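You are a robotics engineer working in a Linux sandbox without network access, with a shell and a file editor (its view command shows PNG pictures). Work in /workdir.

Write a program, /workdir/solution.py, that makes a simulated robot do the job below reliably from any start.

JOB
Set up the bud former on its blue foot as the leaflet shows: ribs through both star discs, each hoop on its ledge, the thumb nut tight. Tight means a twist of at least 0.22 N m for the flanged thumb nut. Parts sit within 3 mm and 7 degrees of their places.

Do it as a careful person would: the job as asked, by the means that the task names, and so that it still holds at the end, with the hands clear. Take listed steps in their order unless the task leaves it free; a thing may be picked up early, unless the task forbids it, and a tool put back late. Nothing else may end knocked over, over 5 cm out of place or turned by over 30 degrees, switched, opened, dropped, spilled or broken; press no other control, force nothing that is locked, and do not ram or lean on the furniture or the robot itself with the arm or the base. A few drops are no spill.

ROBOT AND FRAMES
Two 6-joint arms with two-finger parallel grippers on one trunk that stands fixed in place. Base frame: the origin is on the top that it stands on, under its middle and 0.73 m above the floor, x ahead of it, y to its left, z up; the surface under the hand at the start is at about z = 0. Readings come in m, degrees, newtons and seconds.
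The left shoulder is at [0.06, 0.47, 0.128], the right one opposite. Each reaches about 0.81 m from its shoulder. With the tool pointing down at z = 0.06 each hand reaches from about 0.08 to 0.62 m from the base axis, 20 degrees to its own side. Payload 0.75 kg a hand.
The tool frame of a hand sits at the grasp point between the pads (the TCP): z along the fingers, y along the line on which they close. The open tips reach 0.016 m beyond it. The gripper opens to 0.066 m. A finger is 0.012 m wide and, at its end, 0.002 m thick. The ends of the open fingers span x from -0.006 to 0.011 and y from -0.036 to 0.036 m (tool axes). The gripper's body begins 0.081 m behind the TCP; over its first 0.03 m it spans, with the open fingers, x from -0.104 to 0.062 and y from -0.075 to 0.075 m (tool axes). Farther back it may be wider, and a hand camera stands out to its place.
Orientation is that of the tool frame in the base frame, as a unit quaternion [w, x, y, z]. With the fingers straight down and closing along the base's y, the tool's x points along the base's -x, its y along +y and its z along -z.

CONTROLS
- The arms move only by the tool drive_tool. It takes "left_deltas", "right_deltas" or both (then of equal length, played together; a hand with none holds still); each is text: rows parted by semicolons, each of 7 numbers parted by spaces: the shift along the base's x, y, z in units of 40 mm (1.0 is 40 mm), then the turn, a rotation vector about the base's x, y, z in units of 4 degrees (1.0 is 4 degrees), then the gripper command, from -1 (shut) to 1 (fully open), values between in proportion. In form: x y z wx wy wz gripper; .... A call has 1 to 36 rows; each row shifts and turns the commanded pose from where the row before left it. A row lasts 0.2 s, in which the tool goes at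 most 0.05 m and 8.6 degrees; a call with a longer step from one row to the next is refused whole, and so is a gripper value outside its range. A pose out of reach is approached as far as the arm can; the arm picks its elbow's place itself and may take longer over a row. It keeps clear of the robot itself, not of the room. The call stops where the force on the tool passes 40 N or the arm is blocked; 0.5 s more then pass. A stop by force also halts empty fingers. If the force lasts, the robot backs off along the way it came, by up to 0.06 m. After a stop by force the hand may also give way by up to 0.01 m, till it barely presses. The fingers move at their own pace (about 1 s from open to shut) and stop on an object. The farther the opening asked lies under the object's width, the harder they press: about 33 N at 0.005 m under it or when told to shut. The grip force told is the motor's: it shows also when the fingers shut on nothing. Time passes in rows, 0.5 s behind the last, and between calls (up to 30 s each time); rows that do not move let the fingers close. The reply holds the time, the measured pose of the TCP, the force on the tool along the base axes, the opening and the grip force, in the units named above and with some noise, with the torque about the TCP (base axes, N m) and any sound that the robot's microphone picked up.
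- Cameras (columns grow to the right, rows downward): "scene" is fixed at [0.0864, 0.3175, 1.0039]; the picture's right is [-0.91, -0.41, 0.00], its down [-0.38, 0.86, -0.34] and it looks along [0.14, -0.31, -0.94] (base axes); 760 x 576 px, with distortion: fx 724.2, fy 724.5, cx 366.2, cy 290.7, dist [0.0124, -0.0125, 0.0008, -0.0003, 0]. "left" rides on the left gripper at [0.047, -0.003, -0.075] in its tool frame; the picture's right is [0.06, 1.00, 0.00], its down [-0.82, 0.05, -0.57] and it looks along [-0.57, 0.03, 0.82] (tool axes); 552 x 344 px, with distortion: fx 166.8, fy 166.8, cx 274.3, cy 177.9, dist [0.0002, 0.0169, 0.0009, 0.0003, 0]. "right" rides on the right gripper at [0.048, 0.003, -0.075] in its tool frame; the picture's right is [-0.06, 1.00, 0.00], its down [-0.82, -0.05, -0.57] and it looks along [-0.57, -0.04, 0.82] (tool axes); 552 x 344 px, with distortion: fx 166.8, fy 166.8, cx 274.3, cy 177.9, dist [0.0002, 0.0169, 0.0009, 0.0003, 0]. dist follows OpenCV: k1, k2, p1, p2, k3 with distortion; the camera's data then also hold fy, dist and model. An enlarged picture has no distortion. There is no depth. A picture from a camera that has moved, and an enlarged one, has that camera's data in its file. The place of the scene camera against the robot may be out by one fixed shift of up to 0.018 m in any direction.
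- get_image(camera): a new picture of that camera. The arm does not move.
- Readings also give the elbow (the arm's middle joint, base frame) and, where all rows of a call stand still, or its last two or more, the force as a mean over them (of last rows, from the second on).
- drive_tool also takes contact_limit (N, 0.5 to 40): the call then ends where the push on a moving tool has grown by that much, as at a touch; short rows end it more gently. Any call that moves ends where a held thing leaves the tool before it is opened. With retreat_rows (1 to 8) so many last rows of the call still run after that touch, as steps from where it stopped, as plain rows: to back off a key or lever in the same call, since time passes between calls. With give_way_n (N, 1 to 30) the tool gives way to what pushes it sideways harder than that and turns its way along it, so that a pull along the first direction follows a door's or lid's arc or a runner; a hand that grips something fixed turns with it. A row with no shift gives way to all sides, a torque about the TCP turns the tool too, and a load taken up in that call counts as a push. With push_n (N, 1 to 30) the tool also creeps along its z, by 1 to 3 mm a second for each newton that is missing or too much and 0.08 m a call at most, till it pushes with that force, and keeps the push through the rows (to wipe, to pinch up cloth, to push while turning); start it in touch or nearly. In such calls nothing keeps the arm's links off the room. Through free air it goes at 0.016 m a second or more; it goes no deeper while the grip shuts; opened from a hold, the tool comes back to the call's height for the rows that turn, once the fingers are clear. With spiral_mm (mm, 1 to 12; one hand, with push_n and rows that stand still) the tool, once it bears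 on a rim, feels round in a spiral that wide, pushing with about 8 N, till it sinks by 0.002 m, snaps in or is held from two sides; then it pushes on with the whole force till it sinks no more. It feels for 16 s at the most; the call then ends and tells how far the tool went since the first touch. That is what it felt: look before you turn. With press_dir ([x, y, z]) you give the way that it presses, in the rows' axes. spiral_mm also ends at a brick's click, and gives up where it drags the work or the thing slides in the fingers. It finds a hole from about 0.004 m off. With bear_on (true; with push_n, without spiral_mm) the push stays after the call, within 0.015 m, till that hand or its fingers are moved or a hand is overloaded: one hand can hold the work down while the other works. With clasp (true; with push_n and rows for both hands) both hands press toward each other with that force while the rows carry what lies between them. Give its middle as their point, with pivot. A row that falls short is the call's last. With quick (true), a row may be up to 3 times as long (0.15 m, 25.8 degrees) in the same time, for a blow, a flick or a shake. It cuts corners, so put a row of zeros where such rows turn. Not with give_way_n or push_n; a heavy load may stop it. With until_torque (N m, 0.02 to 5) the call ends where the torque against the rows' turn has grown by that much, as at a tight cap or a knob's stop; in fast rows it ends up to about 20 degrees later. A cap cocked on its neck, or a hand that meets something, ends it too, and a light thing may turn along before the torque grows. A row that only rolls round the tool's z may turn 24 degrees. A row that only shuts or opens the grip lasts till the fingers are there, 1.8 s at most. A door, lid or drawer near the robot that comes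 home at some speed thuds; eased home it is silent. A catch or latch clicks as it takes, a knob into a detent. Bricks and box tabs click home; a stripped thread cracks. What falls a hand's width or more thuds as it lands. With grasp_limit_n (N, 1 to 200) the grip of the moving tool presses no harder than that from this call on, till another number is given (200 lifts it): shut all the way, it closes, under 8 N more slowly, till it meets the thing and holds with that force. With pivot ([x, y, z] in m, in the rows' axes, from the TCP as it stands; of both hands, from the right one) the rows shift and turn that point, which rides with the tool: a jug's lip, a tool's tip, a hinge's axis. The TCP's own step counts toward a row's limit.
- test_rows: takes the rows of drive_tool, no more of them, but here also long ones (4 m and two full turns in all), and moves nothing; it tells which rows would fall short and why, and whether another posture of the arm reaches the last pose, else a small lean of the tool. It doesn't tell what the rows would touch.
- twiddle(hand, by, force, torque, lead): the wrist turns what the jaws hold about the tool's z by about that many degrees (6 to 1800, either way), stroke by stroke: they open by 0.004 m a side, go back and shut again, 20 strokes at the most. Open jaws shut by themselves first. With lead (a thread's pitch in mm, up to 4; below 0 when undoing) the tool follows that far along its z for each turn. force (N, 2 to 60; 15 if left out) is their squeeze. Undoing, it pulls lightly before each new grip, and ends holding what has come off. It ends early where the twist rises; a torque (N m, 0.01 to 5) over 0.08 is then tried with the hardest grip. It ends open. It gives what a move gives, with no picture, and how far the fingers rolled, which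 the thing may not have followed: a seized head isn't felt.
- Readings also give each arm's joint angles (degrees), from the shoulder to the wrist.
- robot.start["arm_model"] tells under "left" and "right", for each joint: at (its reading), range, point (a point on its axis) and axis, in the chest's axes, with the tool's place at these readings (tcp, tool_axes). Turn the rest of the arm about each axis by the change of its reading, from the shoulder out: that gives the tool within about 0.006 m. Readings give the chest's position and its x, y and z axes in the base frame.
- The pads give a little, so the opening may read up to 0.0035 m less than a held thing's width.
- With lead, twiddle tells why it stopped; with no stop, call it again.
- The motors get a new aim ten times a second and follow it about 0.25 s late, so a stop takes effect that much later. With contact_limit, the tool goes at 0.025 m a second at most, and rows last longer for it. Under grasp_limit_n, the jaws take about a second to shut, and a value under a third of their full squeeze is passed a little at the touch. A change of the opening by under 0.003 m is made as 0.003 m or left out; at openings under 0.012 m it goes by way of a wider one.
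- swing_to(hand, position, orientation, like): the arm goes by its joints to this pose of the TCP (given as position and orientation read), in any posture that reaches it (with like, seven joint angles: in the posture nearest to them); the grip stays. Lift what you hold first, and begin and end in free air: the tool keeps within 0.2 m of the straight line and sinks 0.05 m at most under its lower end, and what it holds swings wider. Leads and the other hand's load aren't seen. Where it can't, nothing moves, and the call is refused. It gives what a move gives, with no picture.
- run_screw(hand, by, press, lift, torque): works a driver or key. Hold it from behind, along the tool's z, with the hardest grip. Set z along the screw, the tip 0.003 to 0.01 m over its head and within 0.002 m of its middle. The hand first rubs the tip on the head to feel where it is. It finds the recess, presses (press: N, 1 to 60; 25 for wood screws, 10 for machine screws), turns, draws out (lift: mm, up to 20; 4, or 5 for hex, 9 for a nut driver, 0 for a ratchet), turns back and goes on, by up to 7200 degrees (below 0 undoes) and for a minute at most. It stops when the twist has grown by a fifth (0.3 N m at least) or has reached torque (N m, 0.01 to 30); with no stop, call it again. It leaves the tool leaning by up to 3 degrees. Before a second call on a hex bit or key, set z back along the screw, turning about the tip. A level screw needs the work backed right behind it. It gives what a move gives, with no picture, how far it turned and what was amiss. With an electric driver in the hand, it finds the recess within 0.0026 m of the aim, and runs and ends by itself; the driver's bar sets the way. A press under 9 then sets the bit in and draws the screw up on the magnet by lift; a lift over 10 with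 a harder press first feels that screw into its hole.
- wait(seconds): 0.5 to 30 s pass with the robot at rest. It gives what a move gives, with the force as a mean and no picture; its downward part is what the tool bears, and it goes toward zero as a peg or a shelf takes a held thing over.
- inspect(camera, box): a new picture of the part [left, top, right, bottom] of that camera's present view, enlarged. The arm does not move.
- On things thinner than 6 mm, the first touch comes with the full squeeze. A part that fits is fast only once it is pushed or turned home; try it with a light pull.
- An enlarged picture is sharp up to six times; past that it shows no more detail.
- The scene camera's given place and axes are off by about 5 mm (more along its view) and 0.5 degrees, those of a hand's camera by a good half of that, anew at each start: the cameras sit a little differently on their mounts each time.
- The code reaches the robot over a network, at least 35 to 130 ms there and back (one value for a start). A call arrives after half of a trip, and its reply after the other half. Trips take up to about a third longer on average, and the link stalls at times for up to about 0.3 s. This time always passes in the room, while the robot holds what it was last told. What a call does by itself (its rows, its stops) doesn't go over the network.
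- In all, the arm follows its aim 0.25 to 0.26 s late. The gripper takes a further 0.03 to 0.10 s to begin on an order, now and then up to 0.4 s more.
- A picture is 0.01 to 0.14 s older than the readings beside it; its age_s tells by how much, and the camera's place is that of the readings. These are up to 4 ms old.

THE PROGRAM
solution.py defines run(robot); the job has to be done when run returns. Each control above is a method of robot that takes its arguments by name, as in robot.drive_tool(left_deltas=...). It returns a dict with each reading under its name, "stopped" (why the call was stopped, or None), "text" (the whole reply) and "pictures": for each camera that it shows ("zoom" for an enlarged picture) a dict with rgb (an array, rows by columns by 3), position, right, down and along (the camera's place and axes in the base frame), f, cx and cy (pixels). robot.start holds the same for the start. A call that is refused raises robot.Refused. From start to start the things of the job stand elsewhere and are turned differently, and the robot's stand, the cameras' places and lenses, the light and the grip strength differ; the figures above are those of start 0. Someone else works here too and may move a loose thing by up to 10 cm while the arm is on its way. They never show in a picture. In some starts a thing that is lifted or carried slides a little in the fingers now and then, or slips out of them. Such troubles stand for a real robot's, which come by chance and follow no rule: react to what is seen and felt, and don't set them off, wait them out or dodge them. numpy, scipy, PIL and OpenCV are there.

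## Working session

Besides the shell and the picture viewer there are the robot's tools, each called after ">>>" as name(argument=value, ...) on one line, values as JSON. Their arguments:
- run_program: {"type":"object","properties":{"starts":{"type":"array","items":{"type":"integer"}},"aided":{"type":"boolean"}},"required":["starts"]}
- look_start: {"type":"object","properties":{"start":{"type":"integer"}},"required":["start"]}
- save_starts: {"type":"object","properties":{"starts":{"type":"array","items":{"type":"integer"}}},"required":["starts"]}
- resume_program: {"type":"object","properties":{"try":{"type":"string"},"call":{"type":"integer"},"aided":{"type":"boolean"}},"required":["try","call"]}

Start 0 reads:
clock: 0.0
left_position: [0.3332, 0.2543, 0.2637]
left_orientation: [-0.003, 0.0, 1.0, 0.003]
left_contact_force: [-0.6, -0.6, -0.8]
left_torque: [0.01, 0.03, -0.01]
left_grip_width: 0.0659
left_finger_force: 0.1
left_joint angles: [38.3, -1.5, 0.0, 85.1, 0.0, 97.0, 38.3]
left_elbow: [0.1009, 0.4381, 0.4299]
right_position: [0.3443, -0.0825, 0.2172]
right_orientation: [-0.004, -0.001, 1.0, -0.004]
right_contact_force: [0.2, -0.2, 0.9]
right_torque: [-0.04, 0.04, 0.02]
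right_grip_width: 0.0659
right_finger_force: 0.1
right_joint angles: [53.7, 26.5, 0.0, 54.6, 0.1, 99.7, 53.6]
right_elbow: [0.171, -0.319, 0.37]
chest position: [0.0001, 0.0003, 0.128]
chest axes: [[1.0, -0.0004, 0.0], [0.0004, 1.0, 0.0], [0.0, 0.0, 1.0]]
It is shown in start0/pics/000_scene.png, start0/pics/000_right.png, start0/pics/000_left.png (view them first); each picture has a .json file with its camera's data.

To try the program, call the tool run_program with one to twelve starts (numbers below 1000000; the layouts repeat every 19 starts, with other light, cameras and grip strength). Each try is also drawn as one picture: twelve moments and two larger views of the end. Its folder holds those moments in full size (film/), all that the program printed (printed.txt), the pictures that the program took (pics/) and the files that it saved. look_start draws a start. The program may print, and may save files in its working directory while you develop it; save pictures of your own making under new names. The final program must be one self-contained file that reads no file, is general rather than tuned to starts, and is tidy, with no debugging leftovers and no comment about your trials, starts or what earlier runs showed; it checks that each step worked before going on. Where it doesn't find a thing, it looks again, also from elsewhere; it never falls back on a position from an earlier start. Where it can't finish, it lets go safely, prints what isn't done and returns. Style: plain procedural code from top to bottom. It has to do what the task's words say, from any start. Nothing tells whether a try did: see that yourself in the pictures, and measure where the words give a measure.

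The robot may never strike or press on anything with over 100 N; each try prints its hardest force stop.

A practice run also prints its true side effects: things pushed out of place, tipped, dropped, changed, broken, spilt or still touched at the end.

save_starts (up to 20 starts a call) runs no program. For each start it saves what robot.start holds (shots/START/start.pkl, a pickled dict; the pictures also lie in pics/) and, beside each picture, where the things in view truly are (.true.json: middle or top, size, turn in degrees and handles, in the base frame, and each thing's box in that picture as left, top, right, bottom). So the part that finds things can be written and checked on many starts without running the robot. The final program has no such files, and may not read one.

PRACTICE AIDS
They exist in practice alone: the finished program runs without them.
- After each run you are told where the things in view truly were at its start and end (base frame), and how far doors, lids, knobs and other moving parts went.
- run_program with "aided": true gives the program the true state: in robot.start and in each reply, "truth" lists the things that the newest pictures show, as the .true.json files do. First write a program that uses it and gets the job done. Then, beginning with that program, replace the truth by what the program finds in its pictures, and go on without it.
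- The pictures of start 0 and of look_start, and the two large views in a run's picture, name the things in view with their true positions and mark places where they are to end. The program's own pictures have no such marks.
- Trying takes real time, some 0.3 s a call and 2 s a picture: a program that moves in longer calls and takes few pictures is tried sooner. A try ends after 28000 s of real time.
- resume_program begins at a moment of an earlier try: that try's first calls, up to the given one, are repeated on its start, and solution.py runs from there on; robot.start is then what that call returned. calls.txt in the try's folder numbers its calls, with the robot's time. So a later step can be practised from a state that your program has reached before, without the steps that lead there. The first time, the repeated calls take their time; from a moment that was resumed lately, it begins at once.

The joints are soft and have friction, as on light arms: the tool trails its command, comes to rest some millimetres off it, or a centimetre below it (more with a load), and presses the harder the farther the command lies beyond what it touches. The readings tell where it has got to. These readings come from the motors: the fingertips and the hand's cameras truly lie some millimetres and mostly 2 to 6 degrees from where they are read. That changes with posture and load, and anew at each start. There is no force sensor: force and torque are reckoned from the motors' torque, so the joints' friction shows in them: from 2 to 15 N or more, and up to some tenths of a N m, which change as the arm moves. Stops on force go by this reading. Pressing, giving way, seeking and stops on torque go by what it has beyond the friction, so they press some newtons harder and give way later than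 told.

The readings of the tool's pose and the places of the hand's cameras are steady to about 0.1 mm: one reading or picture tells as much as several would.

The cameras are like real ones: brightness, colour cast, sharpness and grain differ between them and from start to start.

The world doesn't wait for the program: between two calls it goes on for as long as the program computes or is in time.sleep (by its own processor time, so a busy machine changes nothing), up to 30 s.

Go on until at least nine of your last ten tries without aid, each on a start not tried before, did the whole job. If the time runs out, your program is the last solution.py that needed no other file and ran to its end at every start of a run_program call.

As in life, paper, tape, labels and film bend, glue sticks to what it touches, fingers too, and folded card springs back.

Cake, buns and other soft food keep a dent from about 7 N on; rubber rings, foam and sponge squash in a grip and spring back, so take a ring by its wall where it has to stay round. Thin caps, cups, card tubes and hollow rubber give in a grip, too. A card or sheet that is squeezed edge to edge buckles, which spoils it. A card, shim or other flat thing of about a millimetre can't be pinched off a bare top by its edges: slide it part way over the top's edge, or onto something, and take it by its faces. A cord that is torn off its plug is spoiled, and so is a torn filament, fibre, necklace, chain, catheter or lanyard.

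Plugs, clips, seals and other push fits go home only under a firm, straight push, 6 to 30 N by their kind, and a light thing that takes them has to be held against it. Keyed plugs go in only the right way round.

```bash
cd /workdir; ls -laR . | head -50; cat start0/pics/*.json
```

```text
.:
total 16
drwxr-xr-x  4 agent agent 4096 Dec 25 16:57 .
drwxr-xr-x 22 root  root  4096 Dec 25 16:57 ..
drwxr-xr-x  2 agent agent 4096 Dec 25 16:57 pics
drwxr-xr-x  3 agent agent 4096 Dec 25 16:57 start0

./pics:
total 8
drwxr-xr-x 2 agent agent 4096 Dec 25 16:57 .
drwxr-xr-x 4 agent agent 4096 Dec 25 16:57 ..

./start0:
total 12
drwxr-xr-x 3 agent agent 4096 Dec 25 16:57 .
drwxr-xr-x 4 agent agent 4096 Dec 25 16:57 ..
drwxr-xr-x 2 agent agent 4096 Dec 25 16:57 pics

./start0/pics:
total 1356
drwxr-xr-x 2 agent agent   4096 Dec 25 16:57 .
drwxr-xr-x 3 agent agent   4096 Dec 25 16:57 ..
-rw-r--r-- 1 agent agent    273 Jan  1  1970 000_left.json
-rw-r--r-- 1 agent agent 307608 Jan  1  1970 000_left.png
-rw-r--r-- 1 agent agent    277 Jan  1  1970 000_right.json
-rw-r--r-- 1 agent agent 325351 Jan  1  1970 000_right.png
-rw-r--r-- 1 agent agent    278 Jan  1  1970 000_scene.json
-rw-r--r-- 1 agent agent 726578 Jan  1  1970 000_scene.png
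{"position": [0.2865, 0.2502, 0.3389], "right": [-0.0586, 0.9982, 0.0062], "down": [0.8204, 0.0446, 0.57], "along": [0.5689, 0.0385, -0.8215], "f": 166.8, "cx": 274.3, "cy": 177.9, "fy": 166.8, "dist": [0.0002, 0.0169, 0.0009, 0.0003, 0], "model": "radial", "age_s": 0.035}{"position": [0.2982, -0.0789, 0.2925], "right": [0.0593, 0.9982, -0.0095], "down": [0.8215, -0.0434, 0.5686], "along": [0.567, -0.0415, -0.8226], "f": 166.8, "cx": 274.3, "cy": 177.9, "fy": 166.8, "dist": [0.0002, 0.0169, 0.0009, 0.0003, 0], "model": "radial", "age_s": 0.033}{"position": [0.0864, 0.3175, 1.0039], "right": [-0.9137, -0.4064, 0.0], "down": [-0.3816, 0.8582, -0.3434], "along": [0.1395, -0.3138, -0.9392], "f": 724.2, "cx": 366.2, "cy": 290.7, "fy": 724.5, "dist": [0.0124, -0.0125, 0.0008, -0.0003, 0], "model": "radial", "age_s": 0.052}
```

View /workdir/start0/pics/000_scene.png

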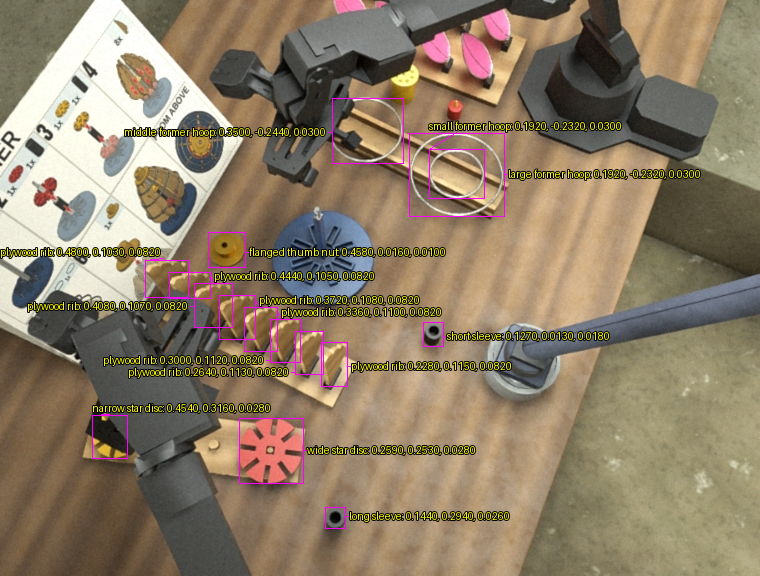

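View /workdir/start0/pics/000_right.png

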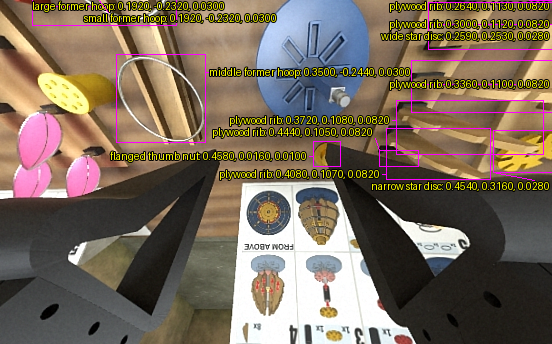

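View /workdir/start0/pics/000_left.png

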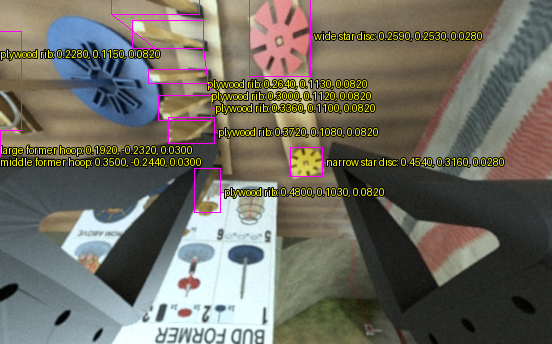

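>>> save_starts(starts=[0,1,2,3,4,5,6,7,8,9,10,11,12,13,14,15,16,17,18])

```text
shots/0: start.pkl, pics/000_scene.true.json, pics/000_right.true.json, pics/000_left.true.json
shots/1: start.pkl, pics/000_scene.true.json, pics/000_right.true.json, pics/000_left.true.json
shots/2: start.pkl, pics/000_scene.true.json, pics/000_right.true.json, pics/000_left.true.json
shots/3: start.pkl, pics/000_scene.true.json, pics/000_right.true.json, pics/000_left.true.json
shots/4: start.pkl, pics/000_scene.true.json, pics/000_right.true.json, pics/000_left.true.json
shots/5: start.pkl, pics/000_scene.true.json, pics/000_right.true.json, pics/000_left.true.json
shots/6: start.pkl, pics/000_scene.true.json, pics/000_right.true.json, pics/000_left.true.json
shots/7: start.pkl, pics/000_scene.true.json, pics/000_right.true.json, pics/000_left.true.json
shots/8: start.pkl, pics/000_scene.true.json, pics/000_right.true.json, pics/000_left.true.json
shots/9: start.pkl, pics/000_scene.true.json, pics/000_right.true.json, pics/000_left.true.json
shots/10: start.pkl, pics/000_scene.true.json, pics/000_right.true.json, pics/000_left.true.json
shots/11: start.pkl, pics/000_scene.true.json, pics/000_right.true.json, pics/000_left.true.json
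shots/12: start.pkl, pics/000_scene.true.json, pics/000_right.true.json, pics/000_left.true.json
shots/13: start.pkl, pics/000_scene.true.json, pics/000_right.true.json, pics/000_left.true.json
shots/14: start.pkl, pics/000_scene.true.json, pics/000_right.true.json, pics/000_left.true.json
shots/15: start.pkl, pics/000_scene.true.json, pics/000_right.true.json, pics/000_left.true.json
shots/16: start.pkl, pics/000_scene.true.json, pics/000_right.true.json, pics/000_left.true.json
shots/17: start.pkl, pics/000_scene.true.json, pics/000_right.true.json, pics/000_left.true.json
shots/18: start.pkl, pics/000_scene.true.json, pics/000_right.true.json, pics/000_left.true.json
```

```bash
cd /workdir; nproc; free -g; python3 -c "import sys, numpy, scipy, cv2, PIL; print(sys.version, numpy.__version__, scipy.__version__, cv2.__version__)"; pip list 2>/dev/null | head -50
```

```text
2
               total        used        free      shared  buff/cache   available
Mem:               3           0           3           0           0           3
Swap:              0           0           0
3.13.15 (main, Aug  5 2026, 12:25:43) [GCC 15.3.0] 2.3.5 1.16.1 4.12.0
```

```bash
cd /workdir; ls shots/0 shots/0/pics; cat shots/0/pics/000_scene.true.json; python3 -c "
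import pickle
d=pickle.load(open('shots/0/start.pkl','rb'))
for k,v in d.items():
    if k=='pictures':
        for c,p in v.items(): print(c,{a:(b if a!='rgb' else b.shape) for a,b in p.items()})
    else: print(k,':',v)
"
```

```text
shots/0:
pics
start.pkl

shots/0/pics:
000_left.json
000_left.png
000_left.true.json
000_right.json
000_right.png
000_right.true.json
000_scene.json
000_scene.png
000_scene.true.json
{"time_s": 0.0, "things": [{"name": "plywood rib", "centre": [0.228, 0.115, 0.082], "size": [0.052, 0.006, 0.14], "yaw": -93.0, "tilt": 0, "foot_top_z": [0.012, 0.152], "box": [321, 342, 347, 386]}, {"name": "plywood rib", "centre": [0.264, 0.113, 0.082], "size": [0.052, 0.006, 0.14], "yaw": -93.0, "tilt": 0, "foot_top_z": [0.012, 0.152], "box": [295, 331, 323, 374]}, {"name": "plywood rib", "centre": [0.3, 0.112, 0.082], "size": [0.052, 0.006, 0.14], "yaw": -93.0, "tilt": 0, "foot_top_z": [0.012, 0.152], "box": [270, 319, 300, 362]}, {"name": "plywood rib", "centre": [0.336, 0.11, 0.082], "size": [0.052, 0.006, 0.14], "yaw": -93.0, "tilt": 0, "foot_top_z": [0.012, 0.152], "box": [244, 307, 277, 351]}, {"name": "plywood rib", "centre": [0.372, 0.108, 0.082], "size": [0.052, 0.006, 0.14], "yaw": -93.0, "tilt": 0, "foot_top_z": [0.012, 0.152], "box": [219, 295, 255, 339]}, {"name": "plywood rib", "centre": [0.408, 0.107, 0.082], "size": [0.052, 0.006, 0.14], "yaw": -93.0, "tilt": 0, "foot_top_z": [0.012, 0.152], "box": [194, 283, 232, 327]}, {"name": "plywood rib", "centre": [0.444, 0.105, 0.082], "size": [0.052, 0.006, 0.14], "yaw": -93.0, "tilt": 0, "foot_top_z": [0.012, 0.152], "box": [169, 272, 210, 298]}, {"name": "plywood rib", "centre": [0.48, 0.103, 0.082], "size": [0.052, 0.006, 0.14], "yaw": -93.0, "tilt": 0, "foot_top_z": [0.012, 0.152], "box": [145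, 260, 188, 297]}, {"name": "short sleeve", "centre": [0.127, 0.013, 0.018], "size": [0.024, 0.024, 0.036], "yaw": 45.0, "tilt": 0, "foot_top_z": [0.0, 0.036], "box": [423, 322, 443, 346]}, {"name": "wide star disc", "centre": [0.259, 0.253, 0.028], "size": [0.084, 0.084, 0.008], "yaw": -162.0, "tilt": 0, "foot_top_z": [0.024, 0.032], "box": [239, 418, 303, 483]}, {"name": "long sleeve", "centre": [0.144, 0.294, 0.026], "size": [0.024, 0.024, 0.052], "yaw": -108.0, "tilt": 0, "foot_top_z": [0.0, 0.052], "box": [325, 507, 345, 528]}, {"name": "narrow star disc", "centre": [0.454, 0.316, 0.028], "size": [0.066, 0.066, 0.008], "yaw": -162.0, "tilt": 0, "foot_top_z": [0.024, 0.032], "box": [92, 415, 127, 458]}, {"name": "large former hoop", "centre": [0.192, -0.232, 0.03], "size": [0.143, 0.143, 0.006], "yaw": 176.0, "tilt": 0, "foot_top_z": [0.027, 0.033], "box": [409, 133, 504, 216]}, {"name": "middle former hoop", "centre": [0.35, -0.244, 0.03], "size": [0.117, 0.117, 0.006], "yaw": 176.0, "tilt": 0, "foot_top_z": [0.027, 0.033], "box": [332, 98, 403, 163]}, {"name": "small former hoop", "centre": [0.192, -0.232, 0.03], "size": [0.085, 0.085, 0.006], "yaw": 176.0, "tilt": 0, "foot_top_z": [0.027, 0.033], "box": [429, 149, 484, 198]}, {"name": "flanged thumb nut", "centre": [0.458, 0.016, 0.01], "size": [0.054, 0.054, 0.02], "yaw": 96.0, "tilt": 0, "foot_top_z": [0.0, 0.02], "box": [208, 232, 245, 267]}]}stopped : None
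text : clock: 0.0
left_position: [0.3332, 0.2543, 0.2637]
left_orientation: [-0.003, 0.0, 1.0, 0.003]
left_contact_force: [-0.6, -0.6, -0.8]
left_torque: [0.01, 0.03, -0.01]
left_grip_width: 0.0659
left_finger_force: 0.1
left_joint angles: [38.3, -1.5, 0.0, 85.1, 0.0, 97.0, 38.3]
left_elbow: [0.1009, 0.4381, 0.4299]
right_position: [0.3443, -0.0825, 0.2172]
right_orientation: [-0.004, -0.001, 1.0, -0.004]
right_contact_force: [0.2, -0.2, 0.9]
right_torque: [-0.04, 0.04, 0.02]
right_grip_width: 0.0659
right_finger_force: 0.1
right_joint angles: [53.7, 26.5, 0.0, 54.6, 0.1, 99.7, 53.6]
right_elbow: [0.171, -0.319, 0.37]
chest position: [0.0001, 0.0003, 0.128]
chest axes: [[1.0, -0.0004, 0.0], [0.0004, 1.0, 0.0], [0.0, 0.0, 1.0]]
clock : 0.0
left_position : [0.3332, 0.2543, 0.2637]
left_orientation : [-0.003, 0.0, 1.0, 0.003]
left_contact_force : [-0.6, -0.6, -0.8]
left_torque : [0.01, 0.03, -0.01]
left_grip_width : 0.0659
left_finger_force : 0.1
left_joint angles : [38.3, -1.5, 0.0, 85.1, 0.0, 97.0, 38.3]
left_elbow : [0.1009, 0.4381, 0.4299]
right_position : [0.3443, -0.0825, 0.2172]
right_orientation : [-0.004, -0.001, 1.0, -0.004]
right_contact_force : [0.2, -0.2, 0.9]
right_torque : [-0.04, 0.04, 0.02]
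right_grip_width : 0.0659
right_finger_force : 0.1
right_joint angles : [53.7, 26.5, 0.0, 54.6, 0.1, 99.7, 53.6]
right_elbow : [0.171, -0.319, 0.37]
chest position : [0.0001, 0.0003, 0.128]
chest axes : [[1.0, -0.0004, 0.0], [0.0004, 1.0, 0.0], [0.0, 0.0, 1.0]]
scene {'position': array([0.0864, 0.3175, 1.0039]), 'right': array([-0.9137, -0.4064,  0.    ]), 'down': array([-0.3816,  0.8582, -0.3434]), 'along': array([ 0.1395, -0.3138, -0.9392]), 'f': 724.2, 'cx': 366.2, 'cy': 290.7, 'fy': 724.5, 'dist': array([ 0.0124, -0.0125,  0.0008, -0.0003,  0.    ]), 'model': 'radial', 'age_s': 0.052, 'rgb': (576, 760, 3)}
right {'position': array([ 0.2982, -0.0789,  0.2925]), 'right': array([ 0.0593,  0.9982, -0.0095]), 'down': array([ 0.8215, -0.0434,  0.5686]), 'along': array([ 0.567 , -0.0415, -0.8226]), 'f': 166.8, 'cx': 274.3, 'cy': 177.9, 'fy': 166.8, 'dist': array([0.0002, 0.0169, 0.0009, 0.0003, 0.    ]), 'model': 'radial', 'age_s': 0.033, 'rgb': (344, 552, 3)}
left {'position': array([0.2865, 0.2502, 0.3389]), 'right': array([-0.0586,  0.9982,  0.0062]), 'down': array([0.8204, 0.0446, 0.57  ]), 'along': array([ 0.5689,  0.0385, -0.8215]), 'f': 166.8, 'cx': 274.3, 'cy': 177.9, 'fy': 166.8, 'dist': array([0.0002, 0.0169, 0.0009, 0.0003, 0.    ]), 'model': 'radial', 'age_s': 0.035, 'rgb': (344, 552, 3)}
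arm_model : {'left': {'at': [38.31, -1.54, 0.0, 85.05, -0.01, 96.99, 38.26], 'range': [[-175.0, 175.0], [-104.0, 70.0], [0.0, 0.0], [2.0, 178.0], [-175.0, 175.0], [-105.0, 126.0], [-175.0, 175.0]], 'point': [[0.06, 0.47, -0.048], [0.06, 0.47, 0.0], [0.06, 0.47, 0.0], [0.1004, 0.4381, 0.3015], [0.2563, 0.3149, 0.3241], [0.3342, 0.2533, 0.3355], [0.3335, 0.2539, 0.2307]], 'axis': [[0.0, 0.0, -1.0], [0.62, 0.7846, 0.0], [0.0, 0.0, 0.0], [0.62, 0.7846, 0.0], [-0.7796, 0.616, -0.1131], [0.6199, 0.7847, 0.0002], [0.0067, -0.0055, 1.0]], 'slides': [False, False, False, False, False, False, False], 'tcp': [0.333, 0.2544, 0.1357], 'tool_axes': [[-1.0, 0.0, 0.0059], [0.0001, 1.0, 0.0055], [-0.0059, 0.0055, -1.0]]}, 'right': {'at': [53.7, 26.46, 0.0, 54.57, 0.08, 99.7, 53.58], 'range': [[-175.0, 175.0], [-104.0, 70.0], [0.0, 0.0], [2.0, 178.0], [-175.0, 175.0], [-105.0, 126.0], [-175.0, 175.0]], 'point': [[0.06, -0.47, -0.048], [0.06, -0.47, 0.0], [0.06, -0.47, 0.0], [0.1707, -0.3193, 0.2421], [0.2877, -0.1601, 0.2733], [0.3461, -0.0805, 0.2889], [0.3452, -0.0815, 0.1842]], 'axis': [[0.0, 0.0, 1.0], [-0.8059, 0.5921, 0.0], [0.0, 0.0, 0.0], [-0.8059, 0.5921, 0.0], [0.5848, 0.796, 0.156], [-0.806, 0.5919, 0.0013], [-0.0086, -0.0095, -0.9999]], 'slides': [False, False, False, False, False, False, False], 'tcp': [0.3445, -0.0824, 0.0892], 'tool_axes': [[-1.0, -0.0014, 0.0078], [-0.0015, 1.0, -0.0094], [-0.0078, -0.0095, -0.9999]]}}
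```

```bash
cd /workdir; mkdir -p v; python3 -c "
import pickle, numpy as np
from PIL import Image
ims=[pickle.load(open(f'shots/{i}/start.pkl','rb'))['pictures']['scene']['rgb'] for i in range(19)]
for k in range(0,19,4):
    g=np.zeros((576*2,760*2,3),np.uint8)
    for j,im in enumerate(ims[k:k+4]):
        g[(j//2)*576:(j//2+1)*576,(j%2)*760:(j%2+1)*760]=im
    Image.fromarray(g).save(f'v/g{k}.png')
for i in range(19):
    d=pickle.load(open(f'shots/{i}/start.pkl','rb'))
    p=d['pictures']['scene']
    print(i,p['position'],p['along'],p['f'],d['left_position'],d['right_position'],d['arm_model']['left']['point'][1], d['chest position'])
"
```

```text
0 [0.0864 0.3175 1.0039] [ 0.1395 -0.3138 -0.9392] 724.2 [0.3332, 0.2543, 0.2637] [0.3443, -0.0825, 0.2172] [0.06, 0.47, 0.0] [0.0001, 0.0003, 0.128]
1 [-0.5469 -0.7842  1.4384] [ 0.4462  0.4776 -0.7568] 791.2 [0.4069, 0.3345, 0.2583] [0.3481, -0.0648, 0.2162] [0.06, 0.47, 0.0] [-0.0, -0.0001, 0.1281]
2 [-0.0512  0.1314  1.0067] [ 0.2748 -0.1063 -0.9556] 568.3 [0.428, 0.3026, 0.2181] [0.3383, -0.1044, 0.2174] [0.06, 0.47, 0.0] [0.0, 0.0001, 0.1279]
3 [ 0.0855 -0.0926  1.0541] [ 0.1909  0.1293 -0.9731] 690.4 [0.3201, 0.153, 0.2738] [0.3381, -0.1057, 0.2177] [0.06, 0.47, 0.0] [0.0001, 0.0002, 0.128]
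4 [-0.0829 -0.8747  0.8112] [ 0.2709  0.7612 -0.5892] 791.2 [0.3237, 0.2658, 0.2616] [0.3519, -0.0405, 0.2162] [0.06, 0.47, 0.0] [0.0, -0.0001, 0.128]
5 [-0.1067  0.3953  0.8908] [ 0.3587 -0.4141 -0.8365] 643.1 [0.2925, 0.2999, 0.3243] [0.2905, 0.0048, 0.216] [0.06, 0.47, 0.0] [0.0, -0.0001, 0.1278]
6 [ 0.1073 -0.1074  0.9802] [ 0.0523  0.1351 -0.9894] 512.5 [0.2711, 0.2279, 0.3357] [0.2876, -0.0342, 0.2159] [0.06, 0.47, 0.0] [-0.0001, -0.0, 0.128]
7 [-0.39   -0.4979  1.059 ] [ 0.5076  0.3918 -0.7674] 791.2 [0.287, 0.2088, 0.3195] [0.2868, -0.0433, 0.2603] [0.06, 0.47, 0.0] [0.0001, -0.0001, 0.128]
8 [-0.0912  0.4165  0.8531] [ 0.3444 -0.4494 -0.8243] 740.1 [0.4059, 0.2657, 0.2184] [0.3414, -0.0931, 0.2169] [0.06, 0.47, 0.0] [-0.0, -0.0001, 0.1281]
9 [-0.426  -0.8184  1.414 ] [ 0.4135  0.4665 -0.7819] 791.2 [0.3072, 0.177, 0.2713] [0.333, -0.1211, 0.2627] [0.06, 0.47, 0.0] [-0.0001, 0.0001, 0.1281]
10 [ 0.098  -0.1478  0.9503] [ 0.1876  0.228  -0.9554] 624.0 [0.3344, 0.3629, 0.2464] [0.2893, -0.0027, 0.216] [0.06, 0.47, 0.0] [0.0001, 0.0001, 0.128]
11 [-0.5162 -0.9174  1.2071] [ 0.4564  0.5864 -0.6692] 791.2 [0.3131, 0.1664, 0.2722] [0.338, -0.1069, 0.218] [0.06, 0.47, 0.0] [0.0001, 0.0001, 0.128]
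12 [-0.4235 -0.6834  1.4358] [ 0.3924  0.4701 -0.7905] 791.2 [0.3399, 0.3622, 0.2934] [0.29, 0.0023, 0.2153] [0.06, 0.47, 0.0] [-0.0001, 0.0, 0.1281]
13 [-0.2082  0.0466  1.2916] [ 0.3729 -0.0185 -0.9277] 791.2 [0.2731, 0.2265, 0.3339] [0.3531, -0.0282, 0.2155] [0.06, 0.47, 0.0] [-0.0001, -0.0001, 0.128]
14 [ 0.1205 -0.0366  1.0134] [ 0.0993  0.0551 -0.9935] 634.7 [0.3665, 0.2023, 0.2184] [0.3486, -0.0629, 0.24] [0.06, 0.47, 0.0] [0.0, 0.0, 0.1281]
15 [ 0.0732 -0.1379  0.9827] [ 0.1373  0.1354 -0.9812] 612.8 [0.2925, 0.2004, 0.2691] [0.2881, -0.0316, 0.2163] [0.06, 0.47, 0.0] [0.0002, -0.0001, 0.128]
16 [ 0.0966 -0.277   0.963 ] [ 0.1629  0.3002 -0.9399] 646.1 [0.308, 0.1753, 0.278] [0.3338, -0.1187, 0.2574] [0.06, 0.47, 0.0] [0.0001, 0.0001, 0.1281]
17 [-0.0429  0.1308  0.9775] [ 0.3026 -0.1546 -0.9405] 623.0 [0.2781, 0.2202, 0.3235] [0.2821, -0.0664, 0.2663] [0.06, 0.47, 0.0] [-0.0001, -0.0001, 0.1281]
18 [-0.0735 -0.0293  0.986 ] [ 0.3656  0.1108 -0.9242] 720.8 [0.3073, 0.1765, 0.2565] [0.3478, -0.066, 0.2163] [0.06, 0.47, 0.0] [0.0, 0.0001, 0.128]
```

View /workdir/v/g0.png

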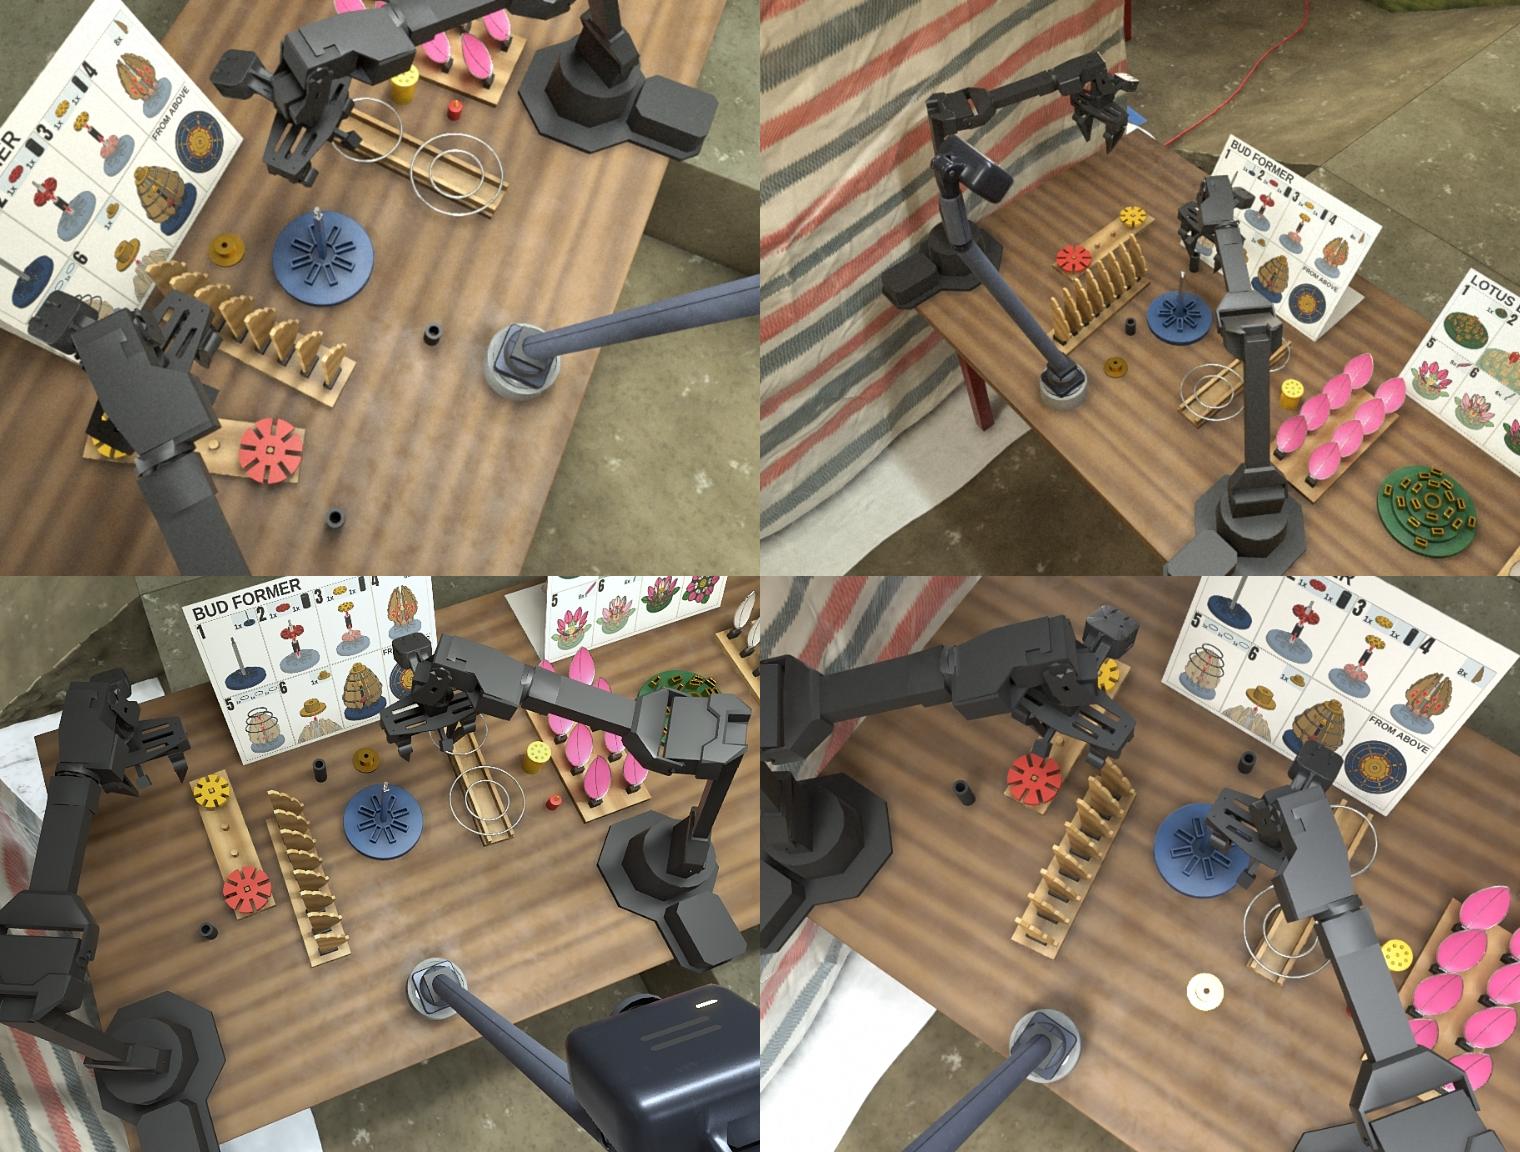

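View /workdir/v/g4.png

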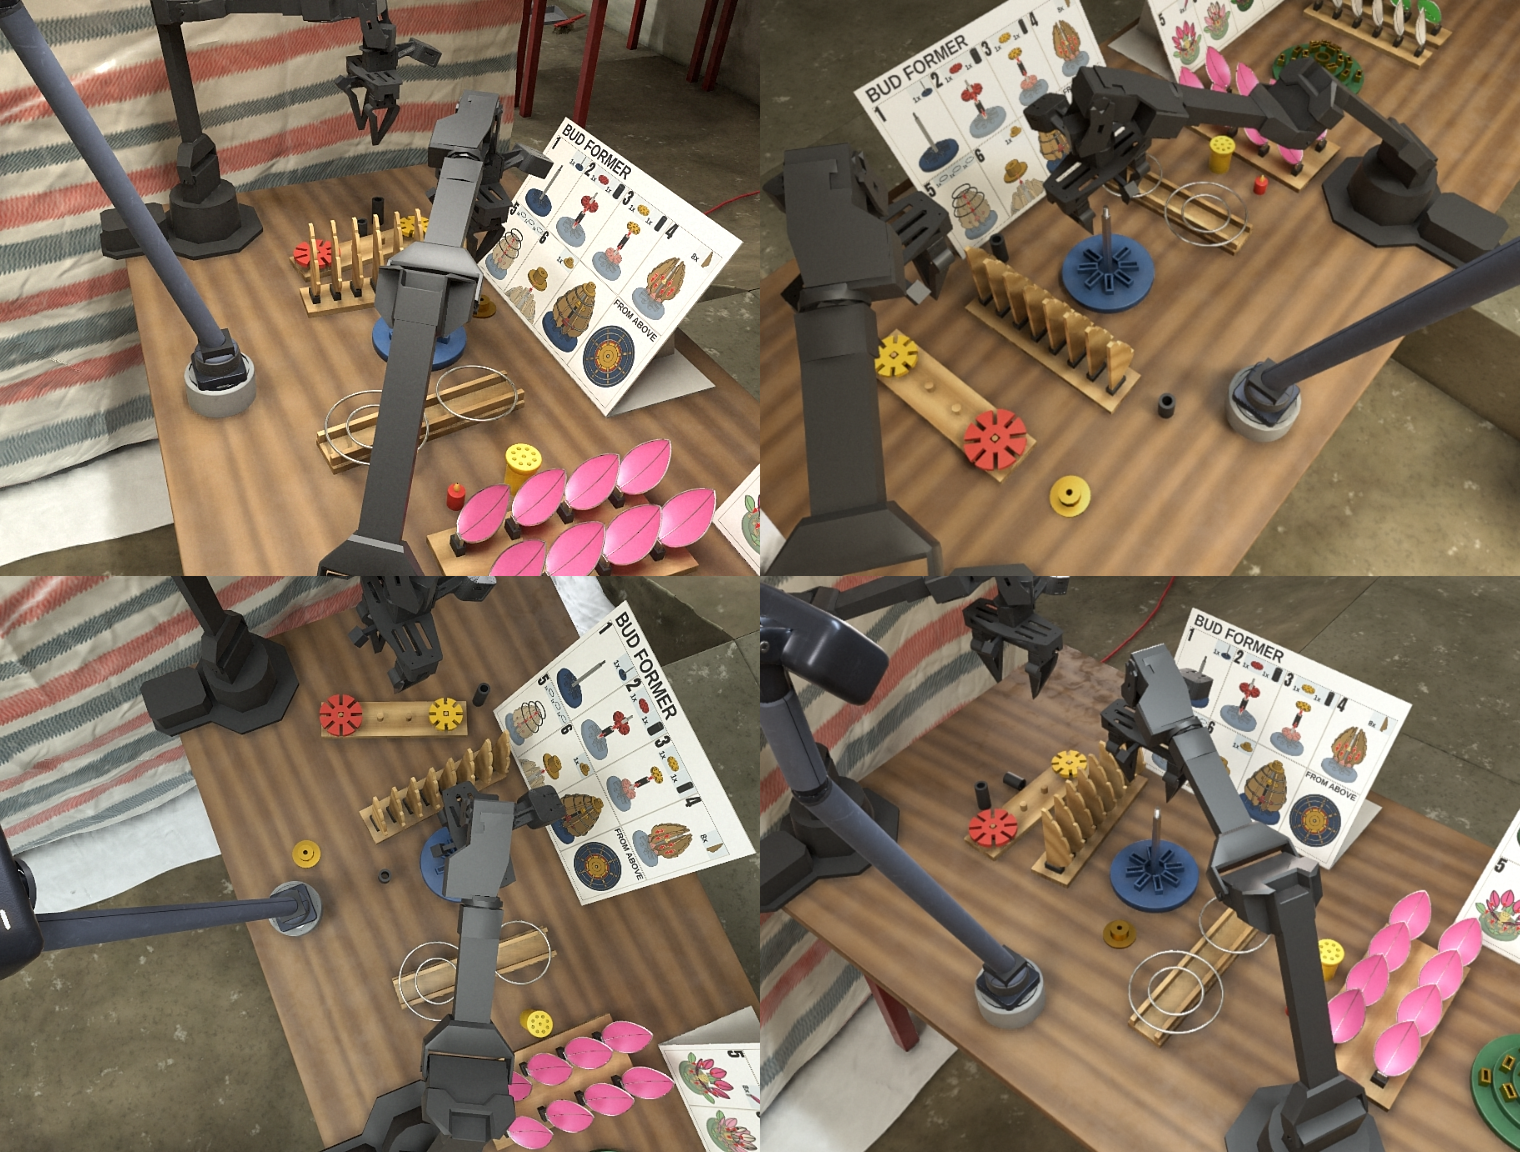

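View /workdir/v/g8.png

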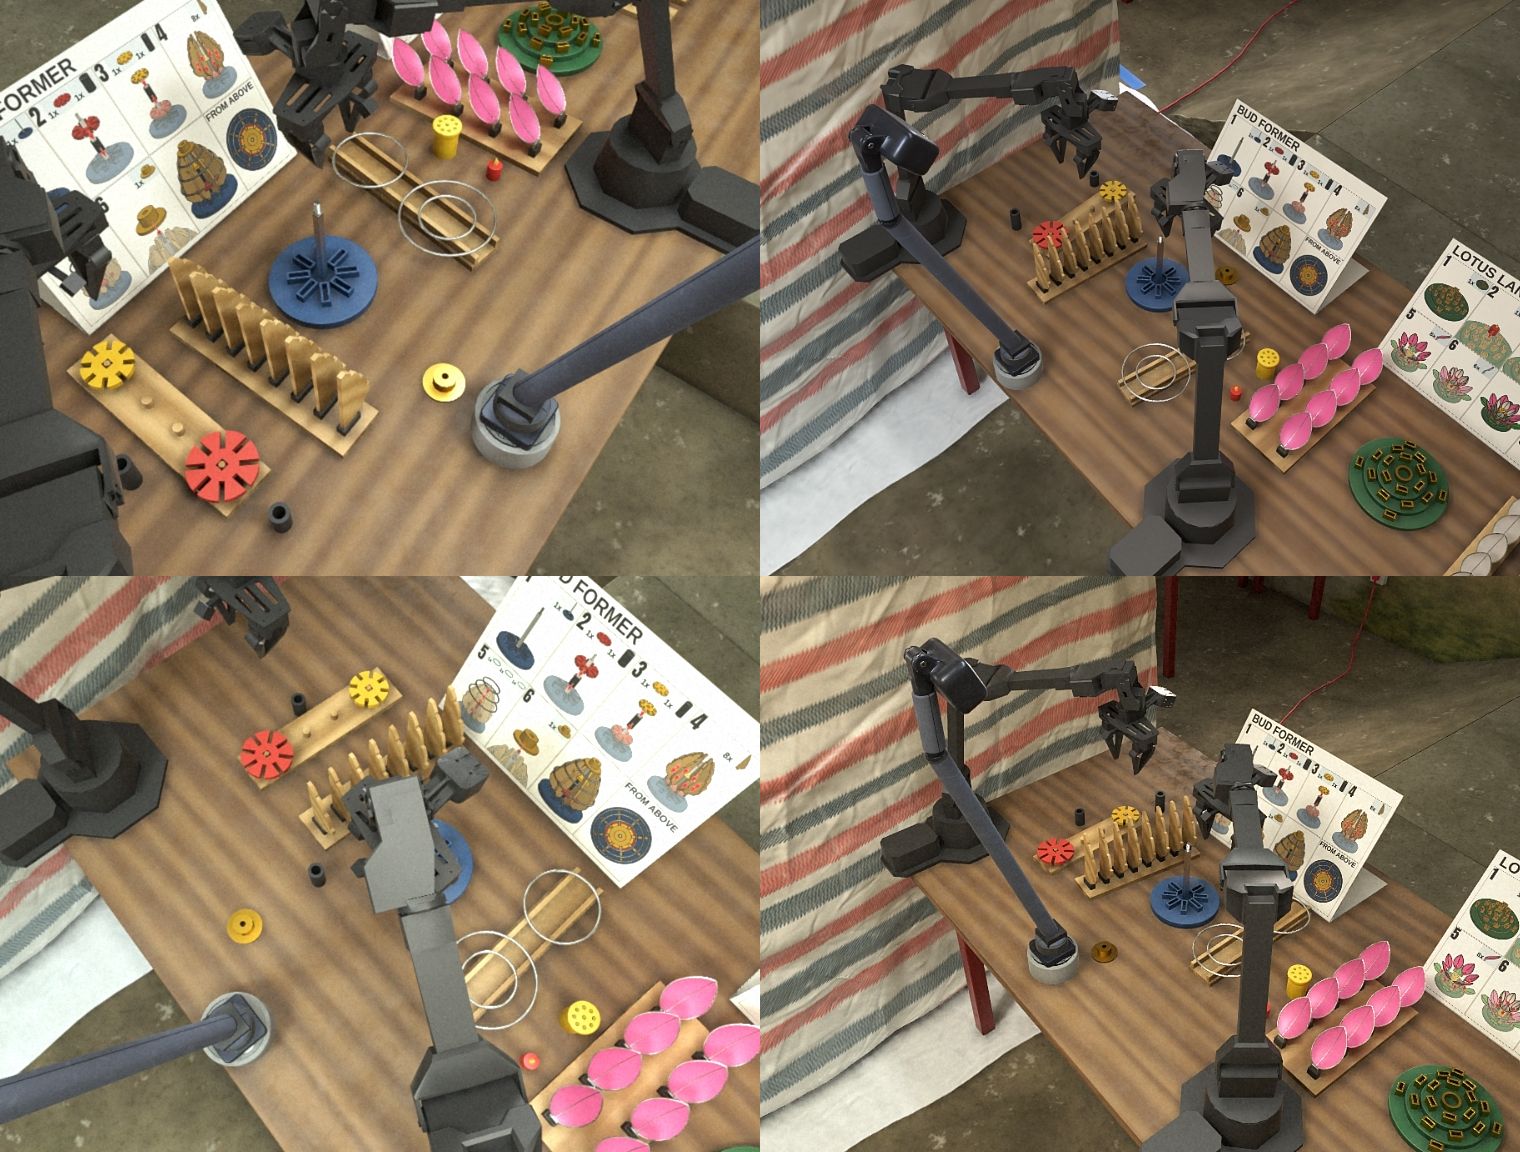

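```bash
cd /workdir; python3 -c "
import json
for i in range(19):
    T={}
    for c in ['scene','left','right']:
        for t in json.load(open(f'shots/{i}/pics/000_{c}.true.json'))['things']:
            T[(t['name'],tuple(t['centre']))]=t
    print('---',i)
    ribs=sorted([t for t in T.values() if 'rib' in t['name']],key=lambda t:t['centre'][0])
    print('  ribs',len(ribs),ribs[0]['centre'],ribs[-1]['centre'],set(r['yaw'] for r in ribs),set(tuple(r['size']) for r in ribs))
    print('  ','; '.join(f\"{t['name'].replace(' former','').replace(' star','').replace('flanged thumb ','')} {t['centre']} {t['yaw']:.0f}\"+(f\" TILT {t['tilt']} {t['size']}\" if t['tilt'] else '') for t in T.values() if 'rib' not in t['name']))
"
```

```text
--- 0
  ribs 8 [0.228, 0.115, 0.082] [0.48, 0.103, 0.082] {-93.0} {(0.052, 0.006, 0.14)}
   short sleeve [0.127, 0.013, 0.018] 45; wide disc [0.259, 0.253, 0.028] -162; long sleeve [0.144, 0.294, 0.026] -108; narrow disc [0.454, 0.316, 0.028] -162; large hoop [0.192, -0.232, 0.03] 176; middle hoop [0.35, -0.244, 0.03] 176; small hoop [0.192, -0.232, 0.03] 176; nut [0.458, 0.016, 0.01] 96
--- 1
  ribs 8 [0.076, 0.09, 0.082] [0.327, 0.114, 0.082] {-85.0} {(0.052, 0.006, 0.14)}
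   short sleeve [0.215, 0.022, 0.018] 87; wide disc [0.252, 0.26, 0.028] -177; long sleeve [0.459, 0.056, 0.026] -118; narrow disc [0.456, 0.27, 0.028] -177; large hoop [0.218, -0.23, 0.03] 180; middle hoop [0.376, -0.232, 0.03] 180; small hoop [0.218, -0.23, 0.03] 180; nut [0.122, -0.029, 0.01] 88
--- 2
  ribs 8 [0.129, 0.134, 0.082] [0.381, 0.127, 0.082] {-92.0} {(0.052, 0.006, 0.14)}
   short sleeve [0.233, 0.332, 0.018] -118; wide disc [0.278, 0.245, 0.028] -179; long sleeve [0.453, 0.047, 0.026] 33; narrow disc [0.483, 0.25, 0.028] -179; large hoop [0.284, -0.223, 0.03] 176; middle hoop [0.441, -0.233, 0.03] 176; small hoop [0.284, -0.223, 0.03] 176; nut [0.454, -0.048, 0.01] -89
--- 3
  ribs 8 [0.12, 0.088, 0.082] [0.37, 0.125, 0.082] {-82.0} {(0.052, 0.006, 0.14)}
   short sleeve [0.528, -0.013, 0.018] -43; wide disc [0.317, 0.247, 0.028] -175; long sleeve [0.238, 0.325, 0.026] -77; narrow disc [0.521, 0.265, 0.028] -175; large hoop [0.334, -0.205, 0.03] -177; middle hoop [0.492, -0.197, 0.03] -177; small hoop [0.334, -0.205, 0.03] -177; nut [0.191, -0.149, 0.01] -19
--- 4
  ribs 8 [0.19, 0.157, 0.082] [0.441, 0.141, 0.082] {-94.0} {(0.052, 0.006, 0.14)}
   short sleeve [0.335, 0.347, 0.018] 29; wide disc [0.227, 0.277, 0.028] -171; long sleeve [0.384, 0.39, 0.026] 33; narrow disc [0.429, 0.31, 0.028] -171; large hoop [0.182, -0.162, 0.03] -174; middle hoop [0.339, -0.146, 0.03] -174; small hoop [0.182, -0.162, 0.03] -174; nut [0.451, 0.067, 0.01] -171
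--- 5
  ribs 8 [0.176, 0.1, 0.082] [0.427, 0.119, 0.082] {-86.0} {(0.052, 0.006, 0.14)}
   short sleeve [0.099, 0.091, 0.018] -170; wide disc [0.241, 0.285, 0.028] -177; long sleeve [0.477, 0.062, 0.026] -96; narrow disc [0.445, 0.297, 0.028] -177; large hoop [0.267, -0.219, 0.03] -175; middle hoop [0.424, -0.204, 0.03] -175; small hoop [0.267, -0.219, 0.03] -175; nut [0.118, 0.269, 0.01] -60
--- 6
  ribs 8 [0.202, 0.087, 0.082] [0.453, 0.115, 0.082] {-84.0} {(0.052, 0.006, 0.14)}
   short sleeve [0.177, -0.003, 0.018] -134; wide disc [0.214, 0.322, 0.028] 159; long sleeve [0.487, 0.263, 0.026] -93; narrow disc [0.406, 0.25, 0.028] 159; large hoop [0.195, -0.216, 0.03] 177; middle hoop [0.353, -0.223, 0.03] 177; small hoop [0.195, -0.216, 0.03] 177; nut [0.054, 0.094, 0.01] 171
--- 7
  ribs 8 [0.227, 0.096, 0.082] [0.476, 0.134, 0.082] {-81.0} {(0.052, 0.006, 0.14)}
   short sleeve [0.339, 0.307, 0.012] 4 TILT 90 [0.024, 0.024, 0.036]; wide disc [0.22, 0.245, 0.028] 180; long sleeve [0.267, 0.316, 0.026] 174; narrow disc [0.425, 0.245, 0.028] 180; large hoop [0.147, -0.196, 0.03] 179; middle hoop [0.305, -0.199, 0.03] 179; small hoop [0.147, -0.196, 0.03] 179; nut [0.192, -0.056, 0.01] -159
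--- 8
  ribs 8 [0.159, 0.105, 0.082] [0.411, 0.106, 0.082] {-90.0} {(0.052, 0.006, 0.14)}
   short sleeve [0.149, 0.255, 0.018] 105; wide disc [0.238, 0.252, 0.028] 177; long sleeve [0.321, 0.324, 0.026] 136; narrow disc [0.443, 0.243, 0.028] 177; large hoop [0.239, -0.212, 0.03] 171; middle hoop [0.395, -0.236, 0.03] 171; small hoop [0.239, -0.212, 0.03] 171; nut [0.101, -0.003, 0.01] -76
--- 9
  ribs 8 [0.164, 0.12, 0.082] [0.415, 0.098, 0.082] {-95.0} {(0.052, 0.006, 0.14)}
   short sleeve [0.476, 0.32, 0.018] -88; wide disc [0.271, 0.234, 0.028] -176; long sleeve [0.24, 0.331, 0.026] 54; narrow disc [0.475, 0.247, 0.028] -176; large hoop [0.196, -0.208, 0.03] 171; middle hoop [0.352, -0.233, 0.03] 171; small hoop [0.196, -0.208, 0.03] 171; nut [0.508, -0.112, 0.01] -137
--- 10
  ribs 8 [0.284, 0.158, 0.082] [0.536, 0.149, 0.082] {-92.0} {(0.052, 0.006, 0.14)}
   short sleeve [0.39, 0.364, 0.018] 94; wide disc [0.29, 0.318, 0.028] 177; long sleeve [0.227, 0.107, 0.026] -56; narrow disc [0.495, 0.307, 0.028] 177; large hoop [0.32, -0.175, 0.03] -177; middle hoop [0.478, -0.166, 0.03] -177; small hoop [0.32, -0.175, 0.03] -177; nut [0.095, 0.12, 0.01] -14
--- 11
  ribs 8 [0.184, 0.122, 0.082] [0.434, 0.089, 0.082] {-98.0} {(0.052, 0.006, 0.14)}
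   short sleeve [0.304, 0.337, 0.018] 99; wide disc [0.181, 0.258, 0.028] -179; long sleeve [0.487, 0.255, 0.026] 175; narrow disc [0.386, 0.263, 0.028] -179; large hoop [0.282, -0.203, 0.03] -178; middle hoop [0.44, -0.198, 0.03] -178; small hoop [0.282, -0.203, 0.03] -178; nut [0.099, -0.036, 0.01] 5
--- 12
  ribs 8 [0.176, 0.2, 0.082] [0.428, 0.201, 0.082] {-90.0} {(0.052, 0.006, 0.14)}
   short sleeve [0.35, 0.413, 0.018] 90; wide disc [0.237, 0.325, 0.028] -176; long sleeve [0.434, 0.44, 0.026] 100; narrow disc [0.441, 0.341, 0.028] -176; large hoop [0.207, -0.141, 0.03] -177; middle hoop [0.365, -0.133, 0.03] -177; small hoop [0.207, -0.141, 0.03] -177; nut [0.074, 0.298, 0.01] 180
--- 13
  ribs 8 [0.227, 0.123, 0.082] [0.477, 0.092, 0.082] {-97.0} {(0.052, 0.006, 0.14)}
   short sleeve [0.213, -0.04, 0.018] -112; wide disc [0.216, 0.303, 0.028] 164; long sleeve [0.146, 0.034, 0.026] 133; narrow disc [0.414, 0.247, 0.028] 164; large hoop [0.201, -0.225, 0.03] -175; middle hoop [0.358, -0.211, 0.03] -175; small hoop [0.201, -0.225, 0.03] -175; nut [0.147, 0.148, 0.01] -179
--- 14
  ribs 8 [0.173, 0.102, 0.082] [0.423, 0.132, 0.082] {-83.0} {(0.052, 0.006, 0.14)}
   short sleeve [0.155, 0.315, 0.018] -21; wide disc [0.209, 0.244, 0.028] -180; long sleeve [0.288, 0.323, 0.026] 62; narrow disc [0.414, 0.245, 0.028] -180; large hoop [0.264, -0.232, 0.03] -179; middle hoop [0.422, -0.229, 0.03] -179; small hoop [0.264, -0.232, 0.03] -179; nut [0.176, -0.052, 0.01] 175
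--- 15
  ribs 8 [0.213, 0.134, 0.082] [0.464, 0.121, 0.082] {-93.0} {(0.052, 0.006, 0.14)}
   short sleeve [0.451, -0.023, 0.018] 83; wide disc [0.256, 0.253, 0.028] 179; long sleeve [0.285, 0.33, 0.026] 133; narrow disc [0.461, 0.249, 0.028] 179; large hoop [0.21, -0.207, 0.03] 170; middle hoop [0.365, -0.235, 0.03] 170; small hoop [0.21, -0.207, 0.03] 170; nut [0.112, 0.126, 0.01] 176
--- 16
  ribs 8 [0.243, 0.104, 0.082] [0.495, 0.109, 0.082] {-89.0} {(0.052, 0.006, 0.14)}
   short sleeve [0.213, 0.044, 0.018] 119; wide disc [0.251, 0.238, 0.028] -179; long sleeve [0.497, 0.324, 0.026] 47; narrow disc [0.456, 0.243, 0.028] -179; large hoop [0.259, -0.232, 0.03] -175; middle hoop [0.417, -0.217, 0.03] -175; small hoop [0.259, -0.232, 0.03] -175; nut [0.185, -0.063, 0.01] 18
--- 17
  ribs 8 [0.196, 0.129, 0.082] [0.448, 0.136, 0.082] {-88.0} {(0.052, 0.006, 0.14)}
   short sleeve [0.19, 0.337, 0.018] -27; wide disc [0.273, 0.271, 0.028] 177; long sleeve [0.469, -0.029, 0.026] -52; narrow disc [0.478, 0.26, 0.028] 177; large hoop [0.278, -0.228, 0.03] -180; middle hoop [0.436, -0.226, 0.03] -180; small hoop [0.278, -0.228, 0.03] -180; nut [0.45, 0.046, 0.01] 175
--- 18
  ribs 8 [0.265, 0.136, 0.082] [0.517, 0.132, 0.082] {-91.0} {(0.052, 0.006, 0.14)}
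   short sleeve [0.485, 0.339, 0.018] -45; wide disc [0.181, 0.254, 0.028] 178; long sleeve [0.473, -0.019, 0.026] 96; narrow disc [0.386, 0.247, 0.028] 178; large hoop [0.292, -0.218, 0.03] 179; middle hoop [0.45, -0.222, 0.03] 179; small hoop [0.292, -0.218, 0.03] 179; nut [0.505, 0.057, 0.01] -95
```

```bash
cd /workdir; cat > solution.py <<'EOF'
import numpy as np
def run(robot):
    r = robot.drive_tool(right_deltas="; ".join(["-0.4 -0.8 0.2 0 0 0 1"]*8), left_deltas="; ".join(["-0.4 0.2 0.2 0 0 0 1"]*8))
    print(r['text'])
    print(r['pictures'].keys())
    r = robot.get_image(camera='scene')
    print(r['text'])
    for box in ([180,0,460,200],[185,15,315,115],[300,0,440,110],[205,95,335,195],[315,75,455,175],[335,200,435,290],[260,200,360,300],[180,180,280,280],[200,270,300,360],[340,150,400,210]):
        r = robot.inspect(camera='scene', box=box)
        z=r['pictures']['zoom']
        print({k:(v if k!='rgb' else v.shape) for k,v in z.items()})
    print(r['text'])
EOF
```

```text
(no output)
```

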